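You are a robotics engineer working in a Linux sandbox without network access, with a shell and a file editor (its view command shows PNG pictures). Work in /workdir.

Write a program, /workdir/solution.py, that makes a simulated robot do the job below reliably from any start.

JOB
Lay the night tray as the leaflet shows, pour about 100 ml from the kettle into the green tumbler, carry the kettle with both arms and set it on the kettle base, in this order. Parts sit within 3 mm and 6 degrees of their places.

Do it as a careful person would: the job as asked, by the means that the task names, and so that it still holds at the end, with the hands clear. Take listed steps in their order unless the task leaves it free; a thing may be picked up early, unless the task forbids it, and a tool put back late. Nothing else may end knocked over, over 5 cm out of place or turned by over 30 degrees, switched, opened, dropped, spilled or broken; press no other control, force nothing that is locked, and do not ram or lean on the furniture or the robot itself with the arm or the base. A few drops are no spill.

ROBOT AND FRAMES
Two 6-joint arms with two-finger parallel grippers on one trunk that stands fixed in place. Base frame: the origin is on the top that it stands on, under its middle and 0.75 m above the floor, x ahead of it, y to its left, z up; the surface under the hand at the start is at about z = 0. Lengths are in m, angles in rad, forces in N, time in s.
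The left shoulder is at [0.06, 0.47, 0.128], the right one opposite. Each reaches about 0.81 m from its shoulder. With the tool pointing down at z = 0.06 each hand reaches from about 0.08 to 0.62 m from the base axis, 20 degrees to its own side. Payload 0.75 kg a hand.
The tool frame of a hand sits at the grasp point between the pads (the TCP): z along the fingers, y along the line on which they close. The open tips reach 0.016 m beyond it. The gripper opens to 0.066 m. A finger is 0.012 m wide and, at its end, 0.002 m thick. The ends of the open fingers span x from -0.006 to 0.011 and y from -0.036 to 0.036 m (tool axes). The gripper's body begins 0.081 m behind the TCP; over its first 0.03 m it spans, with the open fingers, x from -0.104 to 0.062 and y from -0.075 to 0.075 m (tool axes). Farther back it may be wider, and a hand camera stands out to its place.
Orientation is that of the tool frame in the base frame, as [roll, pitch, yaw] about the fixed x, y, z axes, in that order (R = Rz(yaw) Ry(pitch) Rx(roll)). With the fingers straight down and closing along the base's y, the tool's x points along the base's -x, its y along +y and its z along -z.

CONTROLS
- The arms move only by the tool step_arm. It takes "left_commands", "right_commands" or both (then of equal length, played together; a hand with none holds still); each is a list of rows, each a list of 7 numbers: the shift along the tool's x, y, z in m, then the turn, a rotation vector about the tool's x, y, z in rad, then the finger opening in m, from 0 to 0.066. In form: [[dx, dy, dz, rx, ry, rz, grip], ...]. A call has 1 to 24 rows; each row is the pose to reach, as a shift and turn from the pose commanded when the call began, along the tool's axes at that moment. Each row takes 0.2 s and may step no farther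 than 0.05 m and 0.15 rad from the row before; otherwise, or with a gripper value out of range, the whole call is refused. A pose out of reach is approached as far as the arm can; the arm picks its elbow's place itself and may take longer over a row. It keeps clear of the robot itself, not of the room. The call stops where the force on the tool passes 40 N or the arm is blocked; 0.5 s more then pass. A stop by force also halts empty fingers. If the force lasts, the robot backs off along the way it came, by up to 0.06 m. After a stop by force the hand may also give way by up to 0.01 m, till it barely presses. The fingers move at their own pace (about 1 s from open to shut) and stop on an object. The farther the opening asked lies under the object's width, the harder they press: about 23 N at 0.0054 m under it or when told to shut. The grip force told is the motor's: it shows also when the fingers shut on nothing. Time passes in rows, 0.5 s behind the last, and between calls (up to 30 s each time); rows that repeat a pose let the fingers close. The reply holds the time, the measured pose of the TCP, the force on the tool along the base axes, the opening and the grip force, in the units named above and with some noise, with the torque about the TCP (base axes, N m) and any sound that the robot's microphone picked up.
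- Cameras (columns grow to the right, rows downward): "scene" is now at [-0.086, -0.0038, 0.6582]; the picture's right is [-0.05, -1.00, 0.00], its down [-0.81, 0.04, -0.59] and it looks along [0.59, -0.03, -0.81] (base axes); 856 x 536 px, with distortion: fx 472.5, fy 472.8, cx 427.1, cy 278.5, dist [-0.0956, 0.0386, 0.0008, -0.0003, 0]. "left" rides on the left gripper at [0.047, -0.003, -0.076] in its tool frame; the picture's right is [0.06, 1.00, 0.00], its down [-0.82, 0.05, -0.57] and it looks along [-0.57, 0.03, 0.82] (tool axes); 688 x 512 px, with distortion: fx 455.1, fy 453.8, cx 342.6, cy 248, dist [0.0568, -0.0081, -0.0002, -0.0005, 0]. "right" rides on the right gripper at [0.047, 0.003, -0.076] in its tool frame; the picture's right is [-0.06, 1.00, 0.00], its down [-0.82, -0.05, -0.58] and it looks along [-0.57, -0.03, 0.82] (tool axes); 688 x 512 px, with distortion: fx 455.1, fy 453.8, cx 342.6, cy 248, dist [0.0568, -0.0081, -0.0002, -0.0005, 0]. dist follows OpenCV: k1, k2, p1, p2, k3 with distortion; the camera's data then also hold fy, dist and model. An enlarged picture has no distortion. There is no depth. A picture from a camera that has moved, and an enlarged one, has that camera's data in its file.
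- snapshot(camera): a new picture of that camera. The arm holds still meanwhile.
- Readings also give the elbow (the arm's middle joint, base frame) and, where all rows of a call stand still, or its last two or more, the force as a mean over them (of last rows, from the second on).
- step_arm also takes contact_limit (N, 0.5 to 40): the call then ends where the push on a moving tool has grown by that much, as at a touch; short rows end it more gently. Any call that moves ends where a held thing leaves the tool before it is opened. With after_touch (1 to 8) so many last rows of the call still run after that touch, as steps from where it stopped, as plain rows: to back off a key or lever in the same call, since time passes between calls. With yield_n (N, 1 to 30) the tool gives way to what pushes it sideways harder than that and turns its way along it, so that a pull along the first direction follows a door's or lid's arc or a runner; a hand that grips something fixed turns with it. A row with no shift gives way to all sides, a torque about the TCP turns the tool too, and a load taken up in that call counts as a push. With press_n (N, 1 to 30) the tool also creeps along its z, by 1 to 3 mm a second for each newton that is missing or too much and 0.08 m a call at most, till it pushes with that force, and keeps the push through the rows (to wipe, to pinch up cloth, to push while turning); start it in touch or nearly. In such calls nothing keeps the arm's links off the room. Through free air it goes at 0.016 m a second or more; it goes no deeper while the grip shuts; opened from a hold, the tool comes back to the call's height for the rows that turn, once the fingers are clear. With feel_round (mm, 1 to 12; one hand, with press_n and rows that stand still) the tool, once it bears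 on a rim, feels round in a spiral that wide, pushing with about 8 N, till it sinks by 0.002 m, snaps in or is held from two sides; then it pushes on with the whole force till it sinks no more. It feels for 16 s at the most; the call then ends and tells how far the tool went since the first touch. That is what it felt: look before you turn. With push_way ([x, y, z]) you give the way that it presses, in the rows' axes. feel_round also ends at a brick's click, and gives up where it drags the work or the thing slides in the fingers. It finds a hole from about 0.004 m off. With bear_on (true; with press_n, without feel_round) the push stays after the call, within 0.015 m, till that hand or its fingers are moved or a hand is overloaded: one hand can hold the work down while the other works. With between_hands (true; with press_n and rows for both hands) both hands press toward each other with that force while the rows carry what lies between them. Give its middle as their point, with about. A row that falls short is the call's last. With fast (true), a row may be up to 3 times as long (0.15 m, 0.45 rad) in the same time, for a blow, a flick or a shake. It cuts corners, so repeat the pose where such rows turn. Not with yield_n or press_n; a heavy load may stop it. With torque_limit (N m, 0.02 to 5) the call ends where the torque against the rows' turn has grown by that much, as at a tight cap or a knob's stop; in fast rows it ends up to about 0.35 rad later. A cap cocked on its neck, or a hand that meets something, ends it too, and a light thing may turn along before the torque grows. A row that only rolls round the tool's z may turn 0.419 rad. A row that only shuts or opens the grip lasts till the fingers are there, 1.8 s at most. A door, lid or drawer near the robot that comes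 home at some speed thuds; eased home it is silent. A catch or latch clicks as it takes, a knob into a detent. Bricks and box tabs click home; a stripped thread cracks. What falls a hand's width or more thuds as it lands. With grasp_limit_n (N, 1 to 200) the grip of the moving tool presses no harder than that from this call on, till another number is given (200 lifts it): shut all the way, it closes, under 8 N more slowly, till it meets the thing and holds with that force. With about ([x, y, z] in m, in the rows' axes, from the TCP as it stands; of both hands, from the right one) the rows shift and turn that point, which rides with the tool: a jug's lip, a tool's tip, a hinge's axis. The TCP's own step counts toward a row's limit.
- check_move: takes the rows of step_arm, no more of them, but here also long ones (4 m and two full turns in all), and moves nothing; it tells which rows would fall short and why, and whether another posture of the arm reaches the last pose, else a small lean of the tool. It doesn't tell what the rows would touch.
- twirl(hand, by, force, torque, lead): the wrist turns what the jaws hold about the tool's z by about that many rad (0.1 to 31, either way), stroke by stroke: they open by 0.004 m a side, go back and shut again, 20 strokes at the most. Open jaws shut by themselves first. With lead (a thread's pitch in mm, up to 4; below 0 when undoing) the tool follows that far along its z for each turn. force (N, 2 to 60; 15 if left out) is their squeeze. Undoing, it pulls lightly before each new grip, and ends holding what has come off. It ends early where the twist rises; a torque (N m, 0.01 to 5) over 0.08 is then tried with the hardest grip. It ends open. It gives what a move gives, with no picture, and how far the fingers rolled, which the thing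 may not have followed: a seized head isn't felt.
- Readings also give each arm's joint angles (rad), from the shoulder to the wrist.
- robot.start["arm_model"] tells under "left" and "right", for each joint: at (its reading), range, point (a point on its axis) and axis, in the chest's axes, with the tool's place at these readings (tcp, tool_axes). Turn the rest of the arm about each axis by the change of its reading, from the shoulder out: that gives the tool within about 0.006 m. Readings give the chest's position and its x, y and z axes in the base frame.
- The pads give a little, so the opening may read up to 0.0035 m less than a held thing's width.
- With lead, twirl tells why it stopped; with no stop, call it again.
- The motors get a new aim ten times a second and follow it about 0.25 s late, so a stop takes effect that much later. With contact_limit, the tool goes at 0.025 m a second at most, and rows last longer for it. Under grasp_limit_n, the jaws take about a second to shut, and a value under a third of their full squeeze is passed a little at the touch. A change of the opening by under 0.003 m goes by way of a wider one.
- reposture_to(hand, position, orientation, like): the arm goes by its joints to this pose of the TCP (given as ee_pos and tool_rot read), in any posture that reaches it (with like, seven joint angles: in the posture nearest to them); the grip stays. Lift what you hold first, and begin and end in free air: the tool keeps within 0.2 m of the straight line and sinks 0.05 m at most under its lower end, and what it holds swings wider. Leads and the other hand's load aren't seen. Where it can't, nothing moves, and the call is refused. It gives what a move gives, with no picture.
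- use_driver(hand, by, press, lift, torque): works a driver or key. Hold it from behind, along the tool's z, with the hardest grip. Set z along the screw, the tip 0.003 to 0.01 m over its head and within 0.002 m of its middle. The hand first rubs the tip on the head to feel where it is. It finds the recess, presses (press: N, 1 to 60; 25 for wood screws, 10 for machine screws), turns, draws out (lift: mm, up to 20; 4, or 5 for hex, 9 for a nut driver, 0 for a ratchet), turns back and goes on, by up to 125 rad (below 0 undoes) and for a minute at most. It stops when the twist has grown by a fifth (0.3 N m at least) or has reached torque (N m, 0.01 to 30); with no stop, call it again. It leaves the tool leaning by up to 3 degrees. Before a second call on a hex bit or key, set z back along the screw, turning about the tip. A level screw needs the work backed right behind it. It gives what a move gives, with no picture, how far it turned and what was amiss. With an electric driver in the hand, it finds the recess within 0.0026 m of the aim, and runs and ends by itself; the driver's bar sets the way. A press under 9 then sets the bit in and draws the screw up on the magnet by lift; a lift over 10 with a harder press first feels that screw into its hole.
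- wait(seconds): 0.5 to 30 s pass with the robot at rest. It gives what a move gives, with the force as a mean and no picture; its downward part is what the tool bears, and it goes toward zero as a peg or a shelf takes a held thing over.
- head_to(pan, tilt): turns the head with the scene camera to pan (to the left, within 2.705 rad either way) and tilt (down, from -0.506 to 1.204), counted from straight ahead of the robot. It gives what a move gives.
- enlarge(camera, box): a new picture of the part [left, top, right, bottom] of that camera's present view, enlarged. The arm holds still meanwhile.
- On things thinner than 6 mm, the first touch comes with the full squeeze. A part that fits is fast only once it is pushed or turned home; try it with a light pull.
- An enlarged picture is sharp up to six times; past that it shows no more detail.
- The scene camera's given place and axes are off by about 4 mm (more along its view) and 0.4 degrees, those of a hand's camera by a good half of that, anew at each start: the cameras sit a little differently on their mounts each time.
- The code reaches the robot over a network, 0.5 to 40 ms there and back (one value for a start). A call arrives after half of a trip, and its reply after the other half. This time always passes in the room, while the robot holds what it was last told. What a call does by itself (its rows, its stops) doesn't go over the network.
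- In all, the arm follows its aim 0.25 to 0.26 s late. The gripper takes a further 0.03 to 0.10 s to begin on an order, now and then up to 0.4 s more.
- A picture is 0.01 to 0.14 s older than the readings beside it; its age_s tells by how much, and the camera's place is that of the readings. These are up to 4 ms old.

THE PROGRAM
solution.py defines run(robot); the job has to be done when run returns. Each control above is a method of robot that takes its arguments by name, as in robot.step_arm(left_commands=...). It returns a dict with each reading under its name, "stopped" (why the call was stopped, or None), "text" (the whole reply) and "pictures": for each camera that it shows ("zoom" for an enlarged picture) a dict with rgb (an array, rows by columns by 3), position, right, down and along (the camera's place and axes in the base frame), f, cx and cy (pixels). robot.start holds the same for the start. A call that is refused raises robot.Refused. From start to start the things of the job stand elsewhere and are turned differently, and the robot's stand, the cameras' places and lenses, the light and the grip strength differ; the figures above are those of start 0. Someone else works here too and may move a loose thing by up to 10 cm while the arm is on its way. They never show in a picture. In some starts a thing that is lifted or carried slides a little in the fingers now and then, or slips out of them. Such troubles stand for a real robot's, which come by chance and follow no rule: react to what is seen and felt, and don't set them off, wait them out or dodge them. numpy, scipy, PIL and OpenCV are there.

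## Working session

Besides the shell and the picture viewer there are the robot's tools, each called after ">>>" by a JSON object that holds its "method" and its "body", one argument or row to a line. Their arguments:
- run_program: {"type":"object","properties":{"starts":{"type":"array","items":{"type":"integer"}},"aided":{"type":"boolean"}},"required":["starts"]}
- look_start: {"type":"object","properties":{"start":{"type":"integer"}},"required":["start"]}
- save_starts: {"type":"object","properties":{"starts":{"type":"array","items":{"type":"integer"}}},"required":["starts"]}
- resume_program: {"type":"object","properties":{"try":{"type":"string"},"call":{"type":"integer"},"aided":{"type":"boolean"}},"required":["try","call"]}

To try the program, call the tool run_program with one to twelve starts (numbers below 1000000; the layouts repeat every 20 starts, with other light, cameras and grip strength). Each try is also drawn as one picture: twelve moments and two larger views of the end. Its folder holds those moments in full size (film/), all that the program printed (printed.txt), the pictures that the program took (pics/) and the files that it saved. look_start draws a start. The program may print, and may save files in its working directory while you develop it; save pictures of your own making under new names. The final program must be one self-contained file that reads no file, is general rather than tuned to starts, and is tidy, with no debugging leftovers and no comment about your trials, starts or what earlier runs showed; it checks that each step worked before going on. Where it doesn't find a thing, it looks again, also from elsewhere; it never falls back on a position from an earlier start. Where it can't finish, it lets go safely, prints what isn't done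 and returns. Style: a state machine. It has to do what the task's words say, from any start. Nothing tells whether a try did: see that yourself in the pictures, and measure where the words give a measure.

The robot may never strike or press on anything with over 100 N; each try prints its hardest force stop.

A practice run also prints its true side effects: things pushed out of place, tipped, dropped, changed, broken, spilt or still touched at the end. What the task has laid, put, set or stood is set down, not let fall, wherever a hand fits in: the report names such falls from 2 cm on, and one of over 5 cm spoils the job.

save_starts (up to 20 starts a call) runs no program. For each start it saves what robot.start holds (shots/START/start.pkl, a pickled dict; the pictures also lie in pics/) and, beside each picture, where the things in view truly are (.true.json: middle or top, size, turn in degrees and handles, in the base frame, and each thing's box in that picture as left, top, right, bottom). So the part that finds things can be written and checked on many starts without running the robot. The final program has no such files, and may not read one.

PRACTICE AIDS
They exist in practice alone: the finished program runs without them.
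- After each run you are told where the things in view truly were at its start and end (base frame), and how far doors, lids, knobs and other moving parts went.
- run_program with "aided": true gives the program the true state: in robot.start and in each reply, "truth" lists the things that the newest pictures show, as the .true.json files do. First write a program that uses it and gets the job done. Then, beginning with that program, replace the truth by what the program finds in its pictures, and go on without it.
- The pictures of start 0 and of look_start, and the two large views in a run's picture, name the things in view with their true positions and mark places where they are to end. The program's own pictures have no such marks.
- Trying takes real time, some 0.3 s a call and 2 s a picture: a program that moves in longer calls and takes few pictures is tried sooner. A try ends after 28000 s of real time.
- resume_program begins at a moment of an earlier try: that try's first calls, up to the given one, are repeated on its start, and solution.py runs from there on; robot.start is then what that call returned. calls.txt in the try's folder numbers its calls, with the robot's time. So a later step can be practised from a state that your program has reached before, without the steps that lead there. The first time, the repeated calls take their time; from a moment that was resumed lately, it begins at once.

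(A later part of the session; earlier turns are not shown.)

```bash
cd /workdir && ls && wc -l src/*.py dev/*.py && cat src/a_geometry.py src/b_robot.py
```

```text
dev
mont.py
pics
runs
shots
solution.py
src
start0
v
   185 src/a_geometry.py
   263 src/b_robot.py
   127 src/c_shapes.py
   186 src/d_vision.py
   134 src/e_things.py
   199 src/f_eyes.py
   132 src/g_planner.py
    48 src/h_calibration.py
   307 src/z_job.py
    82 dev/base.py
    30 dev/cal9.py
    10 dev/crop.py
    29 dev/dbg.py
    20 dev/dry.py
    18 dev/e1.py
    27 dev/e2.py
    47 dev/e3.py
    72 dev/e4.py
    74 dev/e5.py
    34 dev/e6.py
    10 dev/e7.py
    26 dev/lib.py
   144 dev/old_kettle.py
    11 dev/show.py
    26 dev/t1.py
    47 dev/t2.py
    34 dev/t3.py
    14 dev/t4.py
    35 dev/t5.py
    16 dev/t6.py
    17 dev/t7.py
    38 dev/t8.py
    19 dev/t9.py
    75 dev/vis.py
  2536 total
"""Lay the night tray, pour 100 ml into its tumbler and set the kettle back with both arms.

Poses are 4 x 4 matrices in the base frame, and most geometry takes whole arrays of them.
"""
import collections
import enum
import itertools
import math

import cv2
import numpy as np
from scipy.spatial.transform import Rotation

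MM = 1e-3
DEG = math.pi / 180
X, Y, Z = np.eye(3)


class Trouble(Exception):
    """A step did not work out."""


# ---------------------------------------------------------------------------------- geometry

def mm(*values):
    return np.array(values, float) * MM


def norm(v):
    return np.linalg.norm(v, axis=-1)


def unit(v):
    return v / (norm(v)[..., None] + 1e-12)


def dot(a, b):
    return (a * b).sum(-1)


def wrap(angle):
    return (angle + math.pi) % (2 * math.pi) - math.pi


def heading(v):
    return np.arctan2(v[..., 1], v[..., 0])


def shift(p):
    p = np.asarray(p, float)
    pose = np.tile(np.eye(4), p.shape[:-1] + (1, 1))
    pose[..., :3, 3] = p
    return pose


def spin(axis, angle=1.0):
    """The pose that turns by the rotation vector axis * angle."""
    v = np.asarray(axis, float) * np.asarray(angle, float)[..., None]
    pose = shift(np.zeros(v.shape))
    pose[..., :3, :3] = Rotation.from_rotvec(v.reshape(-1, 3)).as_matrix().reshape(v.shape + (3,))
    return pose


def frame(origin, z, y):
    """The pose with this z axis and a y axis as near to y as can be."""
    z = unit(np.asarray(z, float))
    x = unit(np.cross(y, z))
    pose = shift(origin + 0 * x)
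    pose[..., :3, :3] = np.stack([x, np.cross(z, x), z + 0 * x], -1)
    return pose


def origin(pose):
    return pose[..., :3, 3]


def turning(pose):
    """The pose without its shift."""
    return shift(-origin(pose)) @ pose


def inverse(pose):
    return np.swapaxes(turning(pose), -1, -2) @ shift(-origin(pose))


def about(point, motion):
    return shift(point) @ motion @ shift(-np.asarray(point))


def turned(pose, vectors):
    return vectors @ np.swapaxes(pose[..., :3, :3], -1, -2)


def placed(pose, points):
    points = np.asarray(points, float)
    return turned(pose, points) + (origin(pose) if points.ndim == 1 else origin(pose)[..., None, :])


def twist(x):
    """The pose of a shift x[:3] and a rotation vector x[3:]."""
    return shift(x[..., :3]) @ spin(x[..., 3:])


def untwist(pose):
    turn = Rotation.from_matrix(pose[..., :3, :3].reshape(-1, 3, 3)).as_rotvec()
    return np.concatenate([origin(pose), turn.reshape(origin(pose).shape)], -1)


def between(a, b, count):
    """Poses on the straight way from a (left out) to b."""
    share = np.arange(1, count + 1) / count
    way = untwist(inverse(a) @ b)
    return a @ twist(share[:, None] * way)


def lean(pose):
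    return np.arccos(np.clip(pose[..., 2, 2], -1, 1))


def levelled(pose):
    """The pose turned the short way until its z points up."""
    return shift(origin(pose)) @ spin(unit(np.cross(pose[..., :3, 2], Z)), lean(pose)) @ turning(pose)


def circle(count):
    angle = (np.arange(count) + 0.5) * 2 * math.pi / count
    return np.stack([np.cos(angle), np.sin(angle), 0 * angle], -1)


def lattice(low, high, spacing):
    """Points on the faces of a box."""
    axes = [np.linspace(a, b, 1 + max(1, math.ceil((b - a) / spacing))) for a, b in zip(low, high)]
    points = np.array(list(itertools.product(*axes)))
    return points[((points == low) | (points == high)).any(1)]


class Solid:
    """A box, or the upright cylinder that fills it."""

    def __init__(self, low, high, is_round=False, pose=np.eye(4)):
        self.low, self.high, self.is_round, self.pose = np.array(low), np.array(high), is_round, pose

    def at(self, pose):
        return Solid(self.low, self.high, self.is_round, pose @ self.pose)

    def distance(self, points):
        half = (self.high - self.low) / 2
        local = np.abs(placed(inverse(self.pose), points) - self.low - half)
        if self.is_round:
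            beyond = [np.hypot(local[..., 0], local[..., 1]) - half[0], local[..., 2] - half[2]]
        else:
            beyond = [local[..., k] - half[k] for k in range(3)]
        outside = np.sqrt(sum(np.maximum(b, 0) ** 2 for b in beyond))
        return outside + np.minimum(np.maximum.reduce(beyond), 0)

    def points(self, spacing=1.0):
        if not self.is_round:
            return placed(self.pose, lattice(self.low, self.high, spacing))
        half = (self.high - self.low) / 2
        heights = np.linspace(-half[2], half[2], 1 + math.ceil(2 * half[2] / spacing))
        rings = circle(20) * half[0] + heights[:, None, None] * Z
        return placed(self.pose, rings.reshape(-1, 3) + self.low + half)


def block(length, width, bottom, top, x=0, y=0):
    """A box from measures in mm."""
    return Solid(mm(x - length / 2, y - width / 2, bottom), mm(x + length / 2, y + width / 2, top))


def drum(radius, bottom, top):
    """A cylinder from measures in mm."""
    return Solid(mm(-radius, -radius, bottom), mm(radius, radius, top), True)


def clearance(points, solids, radius=0.0, most=0.1):
    """The least distance from each set of balls to the solids, as far as it is under the most."""
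    sets = points.reshape((-1,) + points.shape[-2:])
    middles = sets.mean(1)
    spans = norm(sets - middles[:, None]).max(1)
    least = np.full(len(sets), most + radius)
    for solid in solids:
        near = solid.distance(middles) - spans < least
        least[near] = np.minimum(least[near], solid.distance(sets[near]).min(1))
    return least.reshape(points.shape[:-2]) - radius


# ---------------------------------------------------------------------------------- the arms

UPPER_ARM, FOREARM, HAND = mm(59.55, 0, 300), 0.3, 0.1997
REACH = 0.594
JOINT_LOW = np.array([-2.0, -1.1, 0.25, -2.85, 0.22, -3.0])
JOINT_HIGH = np.array([2.0, 1.18, 2.75, 2.85, 2.14, 3.0])
OPEN = 0.066

# A joint rests off its aim by its give times its load, and trails it by its drag.
GIVE = mm(6.3, 2.3, 1.6, 14, 10, 70)
DRAG = mm(0.8, 4.5, 1.2, 1.2, 1.5, 1.0)
DRAG_BY_LOAD = mm(0.5, 1.2, 0.8, 1, 1, 0)

# Cuts through a finger in mm: z, least x, greatest x, inner y and outer y beyond the half opening.
FINGER = np.array([(16, -4, 9, 0, 2), (5, -8, 11, 1, 7), (-6, -12, 13, 2, 13), (-19, -18, 16, 3, 20),
                   (-34, -25, 19, 5, 26), (-52, -33, 28, 7, 28), (-77, -33, 28, 7, 28)]) * MM
HAND_SOLIDS = [block(68, 150, -103, -77, x=-4), block(20, 20, -98, -78, x=53),
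               block(82, 56, -142, -98, x=-79)]
HAND_POINTS = np.vstack([solid.points(0.03) for solid in HAND_SOLIDS])
TRUNK = [drum(22, 0, 700), drum(45, 0, 30)] + [
    solid.at(shift([0.06, y, 0])) for y in (-0.47, 0.47) for solid in (drum(115, 0, 20), drum(65, 0, 160))]


def fingers(opening):
    """Corner points of both fingers in the tool frame, as [finger, cut, corner]."""
    z, x0, x1, inner, outer = FINGER.T
    one = np.stack([np.stack([x, y + opening / 2, z], -1) for x in (x0, x1) for y in (inner, outer)], 1)
    return np.stack([one, one * [1, -1, 1]])


def finger_points(opening):
    """Points on the outside of both fingers."""
    cuts = fingers(opening)
    cuts = np.concatenate([cuts, (cuts[:, 1:] + cuts[:, :-1]) / 2], 1)
    return np.concatenate([cuts, cuts[:, :, 1::2].mean(2, keepdims=True)], 2).reshape(-1, 3)


def camera_pose(picture):
    """The camera's frame: x to the right, y downward and z along its view."""
    return frame(np.array(picture["position"]), picture["along"], picture["down"])


def ideal_links(q):
    """The frames of the six joints and of the tool, seen from the shoulder."""
    waist = spin(Z, q[..., 0])
    upper = waist @ spin(Y, q[..., 1])
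    fore = upper @ shift(UPPER_ARM) @ spin(Y, q[..., 2] - math.pi / 2)
    rolled = fore @ shift(FOREARM * X) @ spin(X, q[..., 3])
    bent = rolled @ spin(Y, q[..., 4])
    hand = bent @ spin(X, q[..., 5])
    tool = hand @ shift(HAND * X) @ spin(Y, math.pi / 2)
    return np.stack([waist, upper, fore, rolled, bent, hand, tool], -3)


def ideal_joints(tool):
    """The joint angles that bring the tool there (wrist bent downward), and the arm's stretch."""
    wrist = origin(tool) - HAND * tool[..., :3, 2]
    upper, stretch = norm(UPPER_ARM), norm(wrist)
    crook = math.atan2(UPPER_ARM[0], UPPER_ARM[2])
    at_shoulder = np.arccos(np.clip((upper ** 2 + stretch ** 2 - FOREARM ** 2) / (2 * upper * stretch), -1, 1))
    at_elbow = np.arccos(np.clip((upper ** 2 + FOREARM ** 2 - stretch ** 2) / (2 * upper * FOREARM), -1, 1))
    q0 = heading(wrist)
    q1 = np.arccos(wrist[..., 2] / stretch) - at_shoulder - crook
    q2 = math.pi - at_elbow + crook
    m = spin(Y, math.pi / 2 - q1 - q2) @ spin(Z, -q0) @ tool @ spin(Y, -math.pi / 2)
    return np.stack([q0, q1, q2, np.arctan2(m[..., 1, 0], -m[..., 2, 0]), np.arccos(np.clip(m[..., 0, 0], -1, 1)),
                     np.arctan2(m[..., 0, 1], m[..., 0, 2])], -1), stretch


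class Arm:
    """One arm: what its motors read, where it truly is, and what it was last told."""

    def __init__(self, side):
        self.side = side
        self.sign = 1 if side == "right" else -1
        self.shoulder = shift([0.06, -0.47 * self.sign, 0.128])
        self.errors = np.zeros(18)  # of the joints' zeros, of the arm's mount and of its camera's mount
        self.q = self.reading = self.mount = self.told = self.aim = None
        self.way = np.ones(6)
        self.trim = np.zeros(6)
        self.load = np.zeros(3)
        self.grip = self.width = OPEN
        self.is_calibrated = False

    def read(self, reply):
        angles = np.array(reply[self.side + "_joint angles"])
        self.q = angles[[0, 1, 3, 4, 5, 6]] * [self.sign, 1, 1, self.sign, 1, self.sign]
        self.refine(shift(reply[self.side + "_ee_pos"]) @ spin(
            Rotation.from_euler("xyz", reply[self.side + "_tool_rot"]).as_rotvec()))
        self.width = reply[self.side + "_grip_width"]

    def refine(self, reading):
        """The tool's pose is read more finely than the joints."""
        self.reading = reading
        exact = ideal_joints(inverse(self.shoulder) @ reading)[0]
        if np.abs(exact - self.q).max() < 0.03:
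            self.q = exact

    def ideal_tool(self, q):
        return self.shoulder @ ideal_links(q)[..., 6, :, :]

    def links(self, q, errors=None):
        errors = self.errors if errors is None else errors
        return self.shoulder @ twist(errors[6:12]) @ ideal_links(q + errors[:6])

    def tool(self, q=None):
        return self.links(self.q if q is None else q)[..., 6, :, :]

    def camera(self, q, errors=None):
        errors = self.errors if errors is None else errors
        return self.links(q, errors)[..., 6, :, :] @ self.mount @ twist(errors[12:])

    def solids(self):
        """The arm as it stands, from the fingers to the upper arm."""
        links = self.links(self.q)
        shoulder, elbow, wrist, tip = origin(links)[[0, 2, 3, 6]]
        limbs = [drum(38, 0, norm(b - a) / MM).at(frame(a, b - a, links[0, :3, 1]))
                 for a, b in ((wrist, (wrist + tip) / 2), (elbow, wrist), (shoulder, elbow))]
        return [solid.at(links[6]) for solid in [block(60, 122, -77, 16)] + HAND_SOLIDS] + limbs

    def hulls(self):
        """Sets of points whose convex hulls cover the arm."""
        tips = placed(self.tool(), fingers(self.width).reshape(-1, 3)).reshape(2, -1, 3)
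        return [*tips] + [solid.points() for solid in self.solids()[1:]]

    def solve(self, tool):
        """Joint readings for true tool poses, and how far (rad) they keep from the arm's limits."""
        q, stretch = ideal_joints(inverse(self.shoulder @ twist(self.errors[6:12])) @ tool)
        q = q - self.errors[:6]
        room = np.minimum(q - JOINT_LOW, JOINT_HIGH - q).min(-1)
        elbow_out = -np.sin(q[..., 1] + 0.2) * np.sin(q[..., 0]) * self.sign * 0.3
        return q, np.minimum.reduce([room, (REACH - stretch) * 10, (0.09 - elbow_out) * 10])

    def gaps(self, q, tips, solids, keep_out=()):
        """How far the arm, and points that ride with its tool, keep from the solids and the desk.

        Only those points may enter what the arm has to keep out of."""
        links = self.links(q)
        shoulder, elbow, wrist, tip = (origin(links[..., k, :, :])[..., None, :] for k in (0, 2, 3, 6))
        limbs = [a + (b - a) * np.linspace(start, end, count)[:, None] for a, b, start, end, count in
                 ((wrist, tip, 0, 0.36, 3), (elbow, wrist, 0, 0.88, 8), (shoulder, elbow, 0.55, 0.85, 3))]
        tool, avoided = links[..., 6, :, :], [*solids, *keep_out]
        return np.minimum.reduce([
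            np.minimum(clearance(points, others, radius), points[..., 2].min(-1) - radius) for points, others, radius in
            ((placed(tool, tips), solids, 0.0), (placed(tool, HAND_POINTS), avoided, 0.005),
             (np.concatenate(limbs, -2), avoided, 0.045))])

    def torques(self, q):
        """What the arm's weight and its load put on each joint."""
        links = self.links(q)
        at = origin(links)
        axes = np.array([links[k, :3, axis] for k, axis in enumerate((2, 1, 1, 0, 1, 0))])
        torque = dot(np.cross(at[6] - at[:6], self.load), axes)
        for start, end, share, weight, joints in ((1, 2, 0.74, 7.8, 2), (2, 3, 0.49, 10.9, 3), (3, 6, 0.52, 11, 5)):
            middle = at[start] + share * (at[end] - at[start])
            torque[:joints] += dot(np.cross(middle - at[:joints], -weight * Z), axes[:joints])
        return torque

    def command(self, q):
        """The pose to ask for so that the soft joints go on to q."""
        moved = np.abs(q - self.aim) > 0.0015
        self.way = np.where(moved, np.sign(q - self.aim), self.way)
        self.aim = np.where(moved, q, self.aim)
        torque = self.torques(q)
        return self.ideal_tool(q + self.trim - GIVE * torque + self.way * (DRAG + DRAG_BY_LOAD * np.abs(torque)))

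    def line(self, tool, step, start=None):
        """Joint readings along the straight way to a tool pose, in steps of about this length."""
        start = self.tool(self.aim) if start is None else start
        way = untwist(inverse(start) @ tool)
        count = max(1, math.ceil(max(norm(way[:3]), 0.2 * norm(way[3:])) / step))
        q, room = self.solve(between(start, tool, count))
        if room.min() < -0.1:
            raise Trouble(f"the {self.side} arm cannot reach along that line")
        return list(q)


class Rig:
    """Moves the arms along lists of joint readings."""

    def __init__(self, robot):
        self.robot = robot
        self.left, self.right = self.arms = Arm("left"), Arm("right")
        self.take(robot.start)
        for arm in self.arms:
            arm.told, arm.aim = arm.reading, arm.q
            arm.mount = inverse(arm.reading) @ camera_pose(robot.start["pictures"][arm.side])

    def take(self, reply):
        self.reply = reply
        for arm in self.arms:
            arm.read(reply)

    def wait(self, seconds):
        self.take(self.robot.wait(seconds=seconds))

    def reposture(self, arm, q):
        """Goes by the joints; afterwards the commanded pose is known exactly."""
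        pose = arm.ideal_tool(q)
        like = np.insert(q * [arm.sign, 1, 1, arm.sign, 1, arm.sign], 2, 0.0)
        self.take(self.robot.reposture_to(
            hand=arm.side, position=origin(pose).tolist(), like=like.tolist(),
            orientation=Rotation.from_matrix(pose[:3, :3]).as_euler("xyz").tolist()))
        arm.told, arm.aim = pose, q

    def play(self, paths, **options):
        """Runs {arm: list of joint readings}, one a row; the lists are equally long."""
        arms = list(paths)
        poses = [[arm.told for arm in arms]]
        for step in zip(*paths.values()):
            targets = [arm.command(q) for arm, q in zip(arms, step)]
            ways = untwist(inverse(np.array(poses[-1])) @ np.array(targets))
            count = 1 + int(max(norm(ways[:, :3]).max() / 0.048, norm(ways[:, 3:]).max() / 0.14))
            poses += zip(*(between(a, b, count) for a, b in zip(poses[-1], targets)))
        poses = np.array(poses[1:])
        for part in np.array_split(poses, math.ceil(len(poses) / 24)):
            rows = {}
            for k, arm in enumerate(arms):
                steps = untwist(inverse(arm.told) @ part[:, k])
                rows[arm.side + "_commands"] = np.c_[steps, np.full(len(steps), arm.grip)].tolist()
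                arm.told = part[-1, k]
            self.take(self.robot.step_arm(**rows, **options))
            if self.reply["stopped"]:
                for arm in arms:
                    arm.told, arm.aim = arm.reading, arm.q
                raise Trouble(self.reply["stopped"])

    def slide(self, arm, tool, step=0.012, **options):
        """Moves the tool straight to a pose."""
        self.play({arm: arm.line(tool, step)}, **options)

    def settle(self, arm, tool, back, tolerance=0.0006):
        """Moves the tool to a pose, and comes anew from a step back until the soft joints do get there."""
        for attempt in range(4):
            if attempt:
                self.slide(arm, shift(back) @ tool)
            self.slide(arm, tool, 0.006)
            arm.trim += (arm.solve(tool)[0] - arm.q).clip(-0.03, 0.03)
            if norm(origin(arm.tool()) - origin(tool)) < tolerance:
                break

    def swing(self, goals):
        """Moves {arm: joint readings} evenly by the joints, starting and ending gently."""
        span = max(np.abs((q - arm.aim) * [1.6, 1.6, 1.2, 0.8, 0.9, 0.7]).max() for arm, q in goals.items())
        share = np.linspace(0, 1, 3 + int(span / 0.075))[1:]
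        share -= 0.12 * np.sin(2 * math.pi * share)
        for arm in goals:
            arm.trim *= 0
        self.play({arm: [arm.aim + s * (q - arm.aim) for s in share] for arm, q in goals.items()})

    def set_grip(self, arms, opening, **options):
        """Moves only the fingers, and waits till they are there."""
        for arm in arms:
            arm.grip = opening
        rows = {arm.side + "_commands": [[0, 0, 0, 0, 0, 0, opening]] * 3 for arm in arms}
        self.take(self.robot.step_arm(**rows, **options))
        for _ in range(4):
            before = [arm.width for arm in arms]
            self.wait(0.5)
            if max(abs(arm.width - width) for arm, width in zip(arms, before)) < 0.0006:
                break
```

```bash
cd /workdir && cat src/g_planner.py src/h_calibration.py
```

```text
# ---------------------------------------------------------------------------------- planning

BACK_OFF, LIFT = 0.055, 0.04
STAGE_COST, EASY = 1.5, 3.0
ROLLS = np.array([0, -12, 12, -24, 24]) * DEG  # a part that is pinched this much askew rights itself
# The sides and the back of the desk hold the room's own things; hands and arms keep out of there.
CLUTTER = [Solid(mm(150, -900, 0), mm(700, -360, 81)), Solid(mm(450, -900, 0), mm(700, -570, 215)),
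           Solid(mm(310, 250, 0), mm(700, 900, 102)), Solid(mm(310, 350, 0), mm(700, 900, 210)),
           Solid(mm(620, -900, 0), mm(900, 900, 900))]
FREE_DESK = np.array([(x, y, 0) for x in np.arange(0.1, 0.41, 0.025) for y in np.arange(-0.28, 0.21, 0.025)])

Move = collections.namedtuple("Move", "cost arm start grasp roll goal is_final")


def hand_down(arm, x, side, z, pitch=0):
    return arm.solve(frame(np.array([x, -side * arm.sign, z]), -Z, Y) @ spin(Y, pitch * DEG))[0]


def parked(arm):
    return hand_down(arm, 0.22, 0.38, 0.33)


class Planner:
    """Chooses grasps and ways that keep clear of all that is known to be there."""

    def __init__(self, rig, things):
        self.rig, self.things = rig, things

    def obstacles(self, arm=None, leave_out=()):
        solids = [solid for thing in self.things if thing not in leave_out for solid in thing.solids()]
        return solids + TRUNK + [solid for other in self.rig.arms if arm and other is not arm for solid in other.solids()]

    def route(self, arm, goal, held=None):
        """Postures that lead to a goal by the joints: straight if that is free, else over higher ones."""
        tips = finger_points(arm.width)
        if held:
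            tips = np.vstack([tips, placed(inverse(arm.tool()) @ held.pose, held.points)])
        solids = self.obstacles(arm, [held]) + CLUTTER[-1:]
        nodes = [arm.aim, goal, parked(arm)]
        for tool in arm.tool(np.array(nodes[:2])):
            inward = unit((origin(arm.shoulder) - origin(tool)) * [1, 1, 0])
            moves = [up * Z + back * inward for up in (0.03, 0.06, 0.1, 0.15, 0.21, 0.28) for back in (0, 0.06, 0.13)]
            q, room = arm.solve(shift(moves) @ tool)
            nodes += list(q[room > 0])
        nodes = np.array(nodes)
        lengths = np.abs(nodes[:, None] - nodes).max(-1) + 3 * norm(origin(arm.tool(nodes))[:, None] - origin(arm.tool(nodes)))
        gaps, known = arm.gaps(nodes, tips, solids, CLUTTER), {}

        def is_free(a, b, margin):
            if (a, b) not in known:
                share = np.linspace(0, 1, 3 + int(lengths[a, b] / 0.08))[:, None]
                known[a, b] = arm.gaps(nodes[a] + share * (nodes[b] - nodes[a]), tips, solids, CLUTTER).min()
            return known[a, b] > min(margin, min(gaps[end] - 0.003 for end in (a, b) if end < 2 or gaps[end] > margin))

        for margin in (0.02, 0.01) if held else (0.045, 0.025, 0.01):
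            vias = [k for k in range(2, len(nodes)) if gaps[k] > margin]
            ways = [(0, *middle, 1) for count in range(3) for middle in itertools.permutations(vias, count)]
            ways.sort(key=lambda way: sum(lengths[leg] + 0.15 for leg in zip(way, way[1:])))
            for way in ways[:600]:
                legs = list(zip(way, way[1:]))
                if all(is_free(*leg, margin) for leg in legs[::2] + legs[1::2]):
                    return nodes[list(way[1:])]
        raise Trouble(f"no free way for the {arm.side} arm")

    @staticmethod
    def costs(arm, part, poses, grasps, solids, rolls=(0.0,)):
        """How awkward it is to take or leave a part with each grasp, as [pose or roll, turn, grasp]."""
        tools = np.array(poses)[:, None, None] @ part.turns[:, None] @ grasps @ spin(X, rolls)[:, None, None]
        costs = np.full(tools.shape[:3], np.inf)
        chosen = (tools[..., 2, 2] < -0.2) & (np.abs(tools[..., 2, 1]) < (0.45 if len(poses) == 1 else 0.1))
        tools = tools[chosen]
        q, room = arm.solve(np.array([tools, tools @ shift(-0.4 * BACK_OFF * Z), tools @ shift(-BACK_OFF * Z),
                                      shift(LIFT * Z) @ tools]))
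        room = np.minimum(room.min(0), 0.6 - np.abs(q - q[0]).max((0, 2)))
        chosen[chosen], tools, q, room = room > 0, tools[room > 0], q[:, room > 0], room[room > 0]
        if len(tools):
            tips = np.array([finger_points(opening) for opening in part.opening(grasps)])[chosen.nonzero()[2]]
            gaps = arm.gaps(q, tips, solids, CLUTTER).min(0)
            cost = (0.06 / (room + 0.05) + 0.004 / gaps + 2.5 * (1 + tools[:, 2, 2]) + 4 * tools[:, 2, 1] ** 2
                    + 0.03 * q[0, :, 5] ** 2 + 0.4 * (clearance(placed(tools, tips), CLUTTER) < 0))
            costs[chosen] = np.where(gaps > 0.0015, cost, np.inf)
        return costs

    @staticmethod
    def stages(part, solids):
        """Poses on free spots of the desk where a part can be left and taken anew."""
        gaps = np.minimum(clearance(FREE_DESK[:, None] + 0.004 * Z, solids + CLUTTER) - part.shape.size, 0.05)
        spots = []
        while len(spots) < 8 and gaps.max() > 0.012:
            spots.append(FREE_DESK[(gaps - 0.1 * norm(FREE_DESK - [0.25, 0, 0])).argmax()])
            gaps[norm(FREE_DESK - spots[-1]) < 0.08] = -1
        stances = yaws(360 / len(part.turns), 30)
        if lean(part.pose) > 45 * DEG:
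            stances = np.concatenate([stances, combined(yaws(360, 45), [spin(X, math.pi / 2)])])
        return [pose for spot in spots for pose in part.resting(spot, stances)]

    def move(self, part, seat, held=None, leave_out=()):
        """The next move toward a part's seat (with no seat: out of the way), or None.

        held is (arm, grasp) once the part is in a hand."""
        solids = {arm: self.obstacles(arm, [part, *leave_out]) for arm in self.rig.arms}
        seats = [] if seat is None else [seat]
        move = self.best_move(part, seats, [], held, solids)
        if (not move or move.cost > EASY) and part.can_stand:
            move = self.best_move(part, seats, self.stages(part, self.obstacles(None, [part])), held, solids)
        return move

    def best_move(self, part, seats, stages, held, solids):
        goals, best = seats + stages, None
        if not goals:
            return None
        tables = {arm: self.costs(arm, part, goals, part.grasps, solids[arm]) for arm in self.rig.arms}
        table = np.hstack([costs.min(1) + part.grasp_costs / 2 for costs in tables.values()])
        to_come = np.r_[np.zeros(len(seats)), np.full(len(stages), np.inf if seats else 0.0)]
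        for _ in range(2):
            to_come = np.minimum(to_come, STAGE_COST + (table + (table + to_come[:, None]).min(0)).min(1))
        for arm in held[:1] if held else self.rig.arms:
            if held:
                grasps, taking, to_come = held[1][None], np.zeros((1, 1, 1)), np.minimum(to_come, 50)
                leaving = self.costs(arm, part, goals, grasps, solids[arm])
            else:
                grasps, leaving, rolls = part.grasps, tables[arm], ROLLS if part.can_stand else ROLLS[:1]
                taking = self.costs(arm, part, [part.pose], grasps, solids[arm], rolls)
                taking += part.grasp_costs + 14 * rolls[:, None, None] ** 2
            total = taking.min((0, 1)) + leaving + to_come[:, None, None]
            goal, turn, chosen = np.unravel_index(total.argmin(), total.shape)
            roll, first_turn = np.unravel_index(taking[..., chosen].argmin(), taking.shape[:2])
            if total.min() < (best.cost if best else np.inf):
                best = Move(total.min(), arm, part.pose @ part.turns[first_turn], grasps[chosen], spin(X, ROLLS[roll]),
                            goals[goal] @ part.turns[turn], goal < len(seats))
        return best

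# ---------------------------------------------------------------------------------- calibrating

ERROR_SPREADS = np.r_[np.full(6, 0.03), np.full(3, 0.007), np.full(3, 0.008), 0.002, 0.002, 0.004, np.full(3, 0.004)]
SIGHT_NOISE = np.r_[np.full(3, 0.0003), np.full(3, 0.0015)]


def camera_slopes(arm, q, point):
    """How a point that rides with the hand's camera shifts and turns with each of the arm's errors."""
    back = inverse(arm.camera(q))
    motions = [about(-point, arm.camera(q, arm.errors + 1e-5 * nudge) @ back) for nudge in np.eye(18)]
    return np.stack([untwist(motion) / 1e-5 for motion in motions], -1)


def viewpoints(arm, planner, point, count=6):
    """Postures from which pictures of a point tell the most about an arm's errors."""
    random = np.random.default_rng(0)
    ways = unit(random.normal(0, 0.55, (2500, 3)) * [1, 1, 0] - Z)
    cameras = frame(point - ways * random.uniform(0.2, 0.36, (2500, 1)), ways, random.normal(size=(2500, 3)) * [1, 1, 0])
    q, room = arm.solve(cameras @ spin(X, -0.2) @ inverse(arm.mount))
    q = q[(room > 0.12) & (arm.tool(q)[:, 2, 2] < -0.4)][:400]
    solids = planner.obstacles(arm) + CLUTTER
    sight_lines = point + (origin(arm.camera(q)) - point)[:, None] * np.linspace(0.2, 1, 12)[:, None]
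    q = q[(arm.gaps(q, finger_points(OPEN), solids) > 0.06) & (clearance(sight_lines, solids) > 0.015)]
    if len(q) < count:
        raise Trouble(f"the {arm.side} hand cannot get a view of the tray")
    slopes = camera_slopes(arm, q, point) / SIGHT_NOISE[:, None]
    gains, known, chosen = np.swapaxes(slopes, 1, 2) @ slopes, np.diag(ERROR_SPREADS ** -2.0), [arm.aim]
    for _ in range(count):
        best = (np.linalg.slogdet(known + gains)[1] - 0.15 * np.abs(q - chosen[-1]).max(1)).argmax()
        known = known + gains[best]
        chosen.append(q[best])
    return chosen[1:]


def fit_errors(arm, sightings, point):
    """Sets an arm's errors from sightings: (joint readings, true pose of the camera, information).

    Gives the largest miss that is left."""
    q, cameras, information = map(np.array, zip(*sightings))
    weights = np.linalg.inv(np.linalg.inv(information + np.eye(6)) + np.diag(SIGHT_NOISE ** 2))
    prior = np.diag(ERROR_SPREADS ** -2.0)
    for _ in range(5):
        slopes, misses = camera_slopes(arm, q, point), untwist(about(-point, cameras @ inverse(arm.camera(q))))
        weighted = np.swapaxes(slopes, 1, 2) @ weights
        arm.errors = arm.errors + np.linalg.solve(
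            (weighted @ slopes).sum(0) + prior, (weighted @ misses[..., None]).sum(0)[:, 0] - prior @ arm.errors)
    return norm(misses[:, :3]).max()
```

```bash
cd /workdir && cat src/z_job.py
```

```text
# ---------------------------------------------------------------------------------- the job

class State(enum.Enum):
    """Each state is carried out by the method of Job that has its name."""
    BEGIN = enum.auto()
    LOOK = enum.auto()
    CALIBRATE = enum.auto()
    CHOOSE = enum.auto()
    REACH = enum.auto()
    GRASP = enum.auto()
    LIFT = enum.auto()
    CARRY = enum.auto()
    ALIGN = enum.auto()
    INSERT = enum.auto()
    RELEASE = enum.auto()
    RECOVER = enum.auto()
    GIVE_UP = enum.auto()
    DONE = enum.auto()


MOST_VISITS = 16


class Job:
    """The state machine: every state checks its own result and names the state that follows."""

    def __init__(self, robot):
        self.rig = Rig(robot)
        self.things = make_things()
        self.leaflet, self.board, self.tray, self.kettle, *self.parts = self.things
        self.card, self.tumbler = self.parts[1], self.parts[4]
        self.eyes, self.planner = Eyes(self.rig, self.things), Planner(self.rig, self.things)
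        self.view = self.part = self.move = self.hold = None
        self.laid = []

    def run(self):
        state, visits = State.BEGIN, collections.Counter()
        while state is not State.DONE:
            visits[state, len(self.laid)] += 1
            if visits[state, len(self.laid)] > MOST_VISITS:
                state = State.GIVE_UP
            try:
                state = getattr(self, state.name.lower())()
            except (Trouble, self.rig.robot.Refused) as trouble:
                print(f"{state.name.lower()}: {trouble}")
                state = State.DONE if state is State.GIVE_UP else State.RECOVER

    # ------------------------------------------------------------------ shared steps

    def travel(self, arm, goal):
        if np.abs(goal - arm.aim).max() > 0.01:
            for q in self.planner.route(arm, goal, self.part if self.hold is not None else None):
                self.rig.swing({arm: q})
        self.follow_hand()

    def park(self):
        for arm in self.rig.arms:
            self.travel(arm, parked(arm))

    def follow_hand(self):
        if self.hold is not None:
            self.part.pose = self.move.arm.tool() @ inverse(self.hold)

    def seat(self, part):
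        return self.tray.pose @ part.place

    def seek(self, thing):
        """Finds a thing from the head, or else from the hands."""
        if self.eyes.find(thing, self.view) or self.eyes.find(thing, self.eyes.overview()):
            return
        for arm in self.rig.arms if self.hold is None else ():
            for side, pitch in ((0.15, 0), (0.15, 30), (0.38, 10)):
                self.travel(arm, hand_down(arm, 0.27, side, 0.34, pitch))
                if self.eyes.find(thing, self.eyes.overview(arm)):
                    return self.park()
            self.park()
        raise Trouble(f"the {thing.name} is nowhere to be seen")

    def seek_tray(self):
        before = self.tray.pose
        try:
            self.seek(self.tray)
        finally:
            self.tray.pose = before if self.tray.pose is None else self.tray.pose
        for part in self.laid:
            part.pose = self.seat(part)

    def two_views(self, radius):
        """Pictures of the held part from its hand and from the head."""
        self.follow_hand()
        return [self.eyes.look(self.move.arm), self.eyes.zoom(self.view, self.part.middle(), radius)]

    def check_hold(self, views):
        """Measures how the part lies in the hand; says whether it was seen there."""
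        arm, found = self.move.arm, self.eyes.match_held(self.part, self.move.arm, views)
        if found.quality > GOOD_FIT:
            self.part.pose, self.hold = found.pose, inverse(found.pose) @ arm.tool()
        elif not self.feels_part() or self.part is self.card:
            raise Trouble(f"the {self.part.name} is not in the hand")
        return found.quality > GOOD_FIT

    def feels_part(self):
        return -0.007 < self.move.arm.width - self.part.width(self.move.grasp) < 0.004

    # ------------------------------------------------------------------ looking round

    def begin(self):
        for arm in self.rig.arms:
            self.rig.reposture(arm, parked(arm))
        self.rig.take(self.rig.robot.head_to(pan=0.0, tilt=0.95))
        self.view = self.eyes.overview()
        self.seek(self.tray)
        self.eyes.level_head(self.tray, self.view)
        return State.LOOK

    def look(self):
        """Makes sure of where everything is, and of which parts sit in their places."""
        self.park()
        self.view = self.eyes.overview()
        self.seek_tray()
        for thing in self.things:
            if thing is self.card and thing.pose is None:
                thing.pose = self.board.pose @ RACK
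                self.seek(thing)
            elif thing is self.part or thing is not self.tray and not self.eyes.confirm(thing, self.view):
                self.seek(thing)
        self.laid = [part for part in self.parts if is_near(part.pose @ part.turns, self.seat(part),
                                                            angle=part.leeway).any()]
        return State.CHOOSE if all(arm.is_calibrated for arm in self.rig.arms) else State.CALIBRATE

    def calibrate(self):
        """Learns where an arm truly is from pictures of the tray."""
        arm = next(arm for arm in self.rig.arms if not arm.is_calibrated)
        middle, sightings, miss = self.tray.middle(), [], 1.0
        for q in viewpoints(arm, self.planner, middle):
            self.travel(arm, q)
            self.rig.wait(0.5)
            view = self.eyes.look(arm)
            found = self.eyes.match_from_afar(self.tray, view)
            if found.quality > GOOD_FIT + 0.1:
                sightings.append((arm.q, self.tray.pose @ inverse(found.pose) @ view.pose, found.information))
                miss = fit_errors(arm, sightings, middle)
        arm.is_calibrated = len(sightings) > 3 and miss < 0.003
        if not arm.is_calibrated:
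            arm.errors = np.zeros(18)
        return State.LOOK

    # ------------------------------------------------------------------ laying the tray

    def choose(self):
        """Plans the move of the next part, or of one that is in its way."""
        waiting = [part for part in self.parts if part not in self.laid]
        if not waiting:
            return State.DONE
        self.part = part = waiting[0]
        self.seek(part)
        self.move = self.planner.move(part, self.seat(part))
        for other in waiting[1:]:
            if not self.move and self.planner.move(part, self.seat(part), leave_out=[other]):
                self.part, self.move = other, self.planner.move(other, None)
        if not self.move:
            raise Trouble(f"no way to take the {part.name}")
        self.part.pose = self.move.start
        return State.REACH

    def reach(self):
        """Brings the open hand before the part, and measures the part from there."""
        arm, part = self.move.arm, self.part
        hover = part.pose @ self.move.grasp @ self.move.roll @ shift(-BACK_OFF * Z)
        arm.grip = part.opening(self.move.grasp)
        self.travel(arm, arm.solve(hover)[0])
        for _ in range(3):
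            found = self.eyes.match_before_hand(part, self.eyes.look(arm))
            if found.quality < GOOD_FIT or not is_near(found.pose, self.move.start, 0.015, 12 * DEG):
                return State.LOOK
            part.pose = found.pose
            hover = part.pose @ self.move.grasp @ self.move.roll @ shift(-BACK_OFF * Z)
            if is_near(arm.tool(), hover, 0.006, 4 * DEG):
                break
            self.rig.slide(arm, hover)
        self.rig.settle(arm, hover @ shift(0.012 * Z), -0.012 * hover[:3, 2], 0.002)
        return State.GRASP

    def grasp(self):
        """Puts the fingers round the part, makes sure that it still is there, and closes them."""
        arm, part = self.move.arm, self.part
        tool = part.pose @ self.move.grasp @ self.move.roll
        self.rig.settle(arm, tool, -0.01 * tool[:3, 2], 0.0015)
        found = self.eyes.match(part, part.pose, [self.eyes.look(arm)], (0.002, 0.03))
        if found.quality < 0.8 * GOOD_FIT:
            raise Trouble(f"the {part.name} is no longer between the fingers")
        self.rig.set_grip([arm], 0.0)
        if not self.feels_part():
            raise Trouble(f"the fingers missed the {part.name}")
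        self.hold = self.move.grasp @ shift(origin(inverse(found.pose @ self.move.grasp) @ arm.tool()) * [1, 0, 1])
        return State.LIFT

    def lift(self):
        arm = self.move.arm
        self.rig.slide(arm, shift(LIFT * Z) @ arm.tool(arm.aim), 0.008)
        self.check_hold(self.two_views(self.part.shape.size + 0.03))
        return State.CARRY

    def carry(self):
        """Takes the part to above where it goes, as it now lies in the hand."""
        arm, part = self.move.arm, self.part
        next_up = part is next(other for other in self.parts if other not in self.laid)
        move = self.planner.move(part, self.seat(part) if next_up else None, (arm, self.hold))
        if not move:
            raise Trouble(f"no way to set the {part.name} down")
        self.move = move
        self.travel(arm, arm.solve(shift((LIFT + 0.005) * Z) @ move.goal @ self.hold)[0])
        return State.ALIGN

    def way_down(self, goal):
        if self.move.is_final:
            return self.part.way_in(goal)
        return [shift(rise * MM * Z) @ goal for rise in (12, -3)]

    def measure_goal(self, views):
        """Where the part has to go, as this hand's camera sees it; None if the tray has been moved."""
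        if not self.move.is_final:
            return self.move.goal
        found = self.eyes.match(self.tray, self.tray.pose, views, ([0.004, 0.004, 0.0015], [0.004, 0.004, 0.03]),
                                (0.006, 0.003, 0.002, 0.001))
        if found.quality < GOOD_FIT:
            return None
        found.anchor_views()
        return found.pose @ inverse(self.tray.pose) @ self.move.goal

    def align(self):
        """Measures part and tray in the same pictures, until the part hangs right over its place."""
        arm = self.move.arm
        self.goal = self.move.goal
        for attempt in range(4):
            hover = self.way_down(self.goal)[0] @ self.hold
            self.rig.slide(arm, shift(0.012 * Z) @ hover)
            views = self.two_views(0.1)
            self.goal = self.measure_goal(views)
            if self.goal is None:
                self.rig.slide(arm, shift(0.02 * Z) @ hover)
                self.travel(arm, parked(arm))
                self.view = self.eyes.overview()
                self.seek_tray()
                return State.CARRY
            self.check_hold(views)
            if is_near(self.way_down(self.goal)[0] @ self.hold, hover, 0.004, 3 * DEG):
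                break
        return State.INSERT

    def insert(self):
        """Lowers the part into its place, and checks that it went home."""
        arm = self.move.arm
        hover, *way = [pose @ self.hold for pose in self.way_down(self.goal)]
        self.rig.settle(arm, hover, 0.01 * Z)
        for tool in way:
            self.rig.slide(arm, tool, 0.003)
        is_home = origin(arm.tool())[2] < origin(self.goal @ self.hold)[2] + 0.0035
        views = self.two_views(0.1)
        goal = self.measure_goal(views)
        if self.check_hold(views) and goal is not None:
            is_home = abs(self.part.pose[2, 3] - goal[2, 3]) < 0.004 and (is_home or is_near(self.part.pose, goal))
        if is_home:
            return State.RELEASE
        self.rig.slide(arm, shift(0.025 * Z) @ arm.tool(arm.aim), 0.006)
        return State.ALIGN

    def release(self):
        arm, part = self.move.arm, self.part
        self.rig.set_grip([arm], part.opening(self.move.grasp))
        self.hold = None
        if self.move.is_final:
            self.laid.append(part)
        self.rig.slide(arm, arm.tool(arm.aim) @ shift(-BACK_OFF * Z), 0.008)
        return State.LOOK

    # ------------------------------------------------------------------ when something went wrong

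    def recover(self):
        """Gets the hand into free air; goes on with what it still holds, or looks anew."""
        if self.view is None or self.tray.pose is None:
            return State.BEGIN
        if self.move:
            arm = self.move.arm
            self.rig.wait(0.5)
            if self.hold is not None:
                try:
                    self.check_hold(self.two_views(self.part.shape.size + 0.03))
                except Trouble:
                    self.hold = None
            if self.hold is None:
                self.rig.set_grip([arm], self.part.opening(self.move.grasp))
            if origin(arm.tool())[2] < 0.16:
                away = LIFT * Z if self.hold is not None else -BACK_OFF * arm.tool()[:3, 2]
                self.rig.slide(arm, shift(away) @ arm.tool(), 0.008)
            self.rig.reposture(arm, arm.aim)
        self.follow_hand()
        return State.LOOK if self.hold is None else State.CARRY

    def give_up(self):
        print("Not done:", ", ".join(f"laying the {part.name}" for part in self.parts if part not in self.laid))
        return State.DONE


def run(robot):
    Job(robot).run()
```

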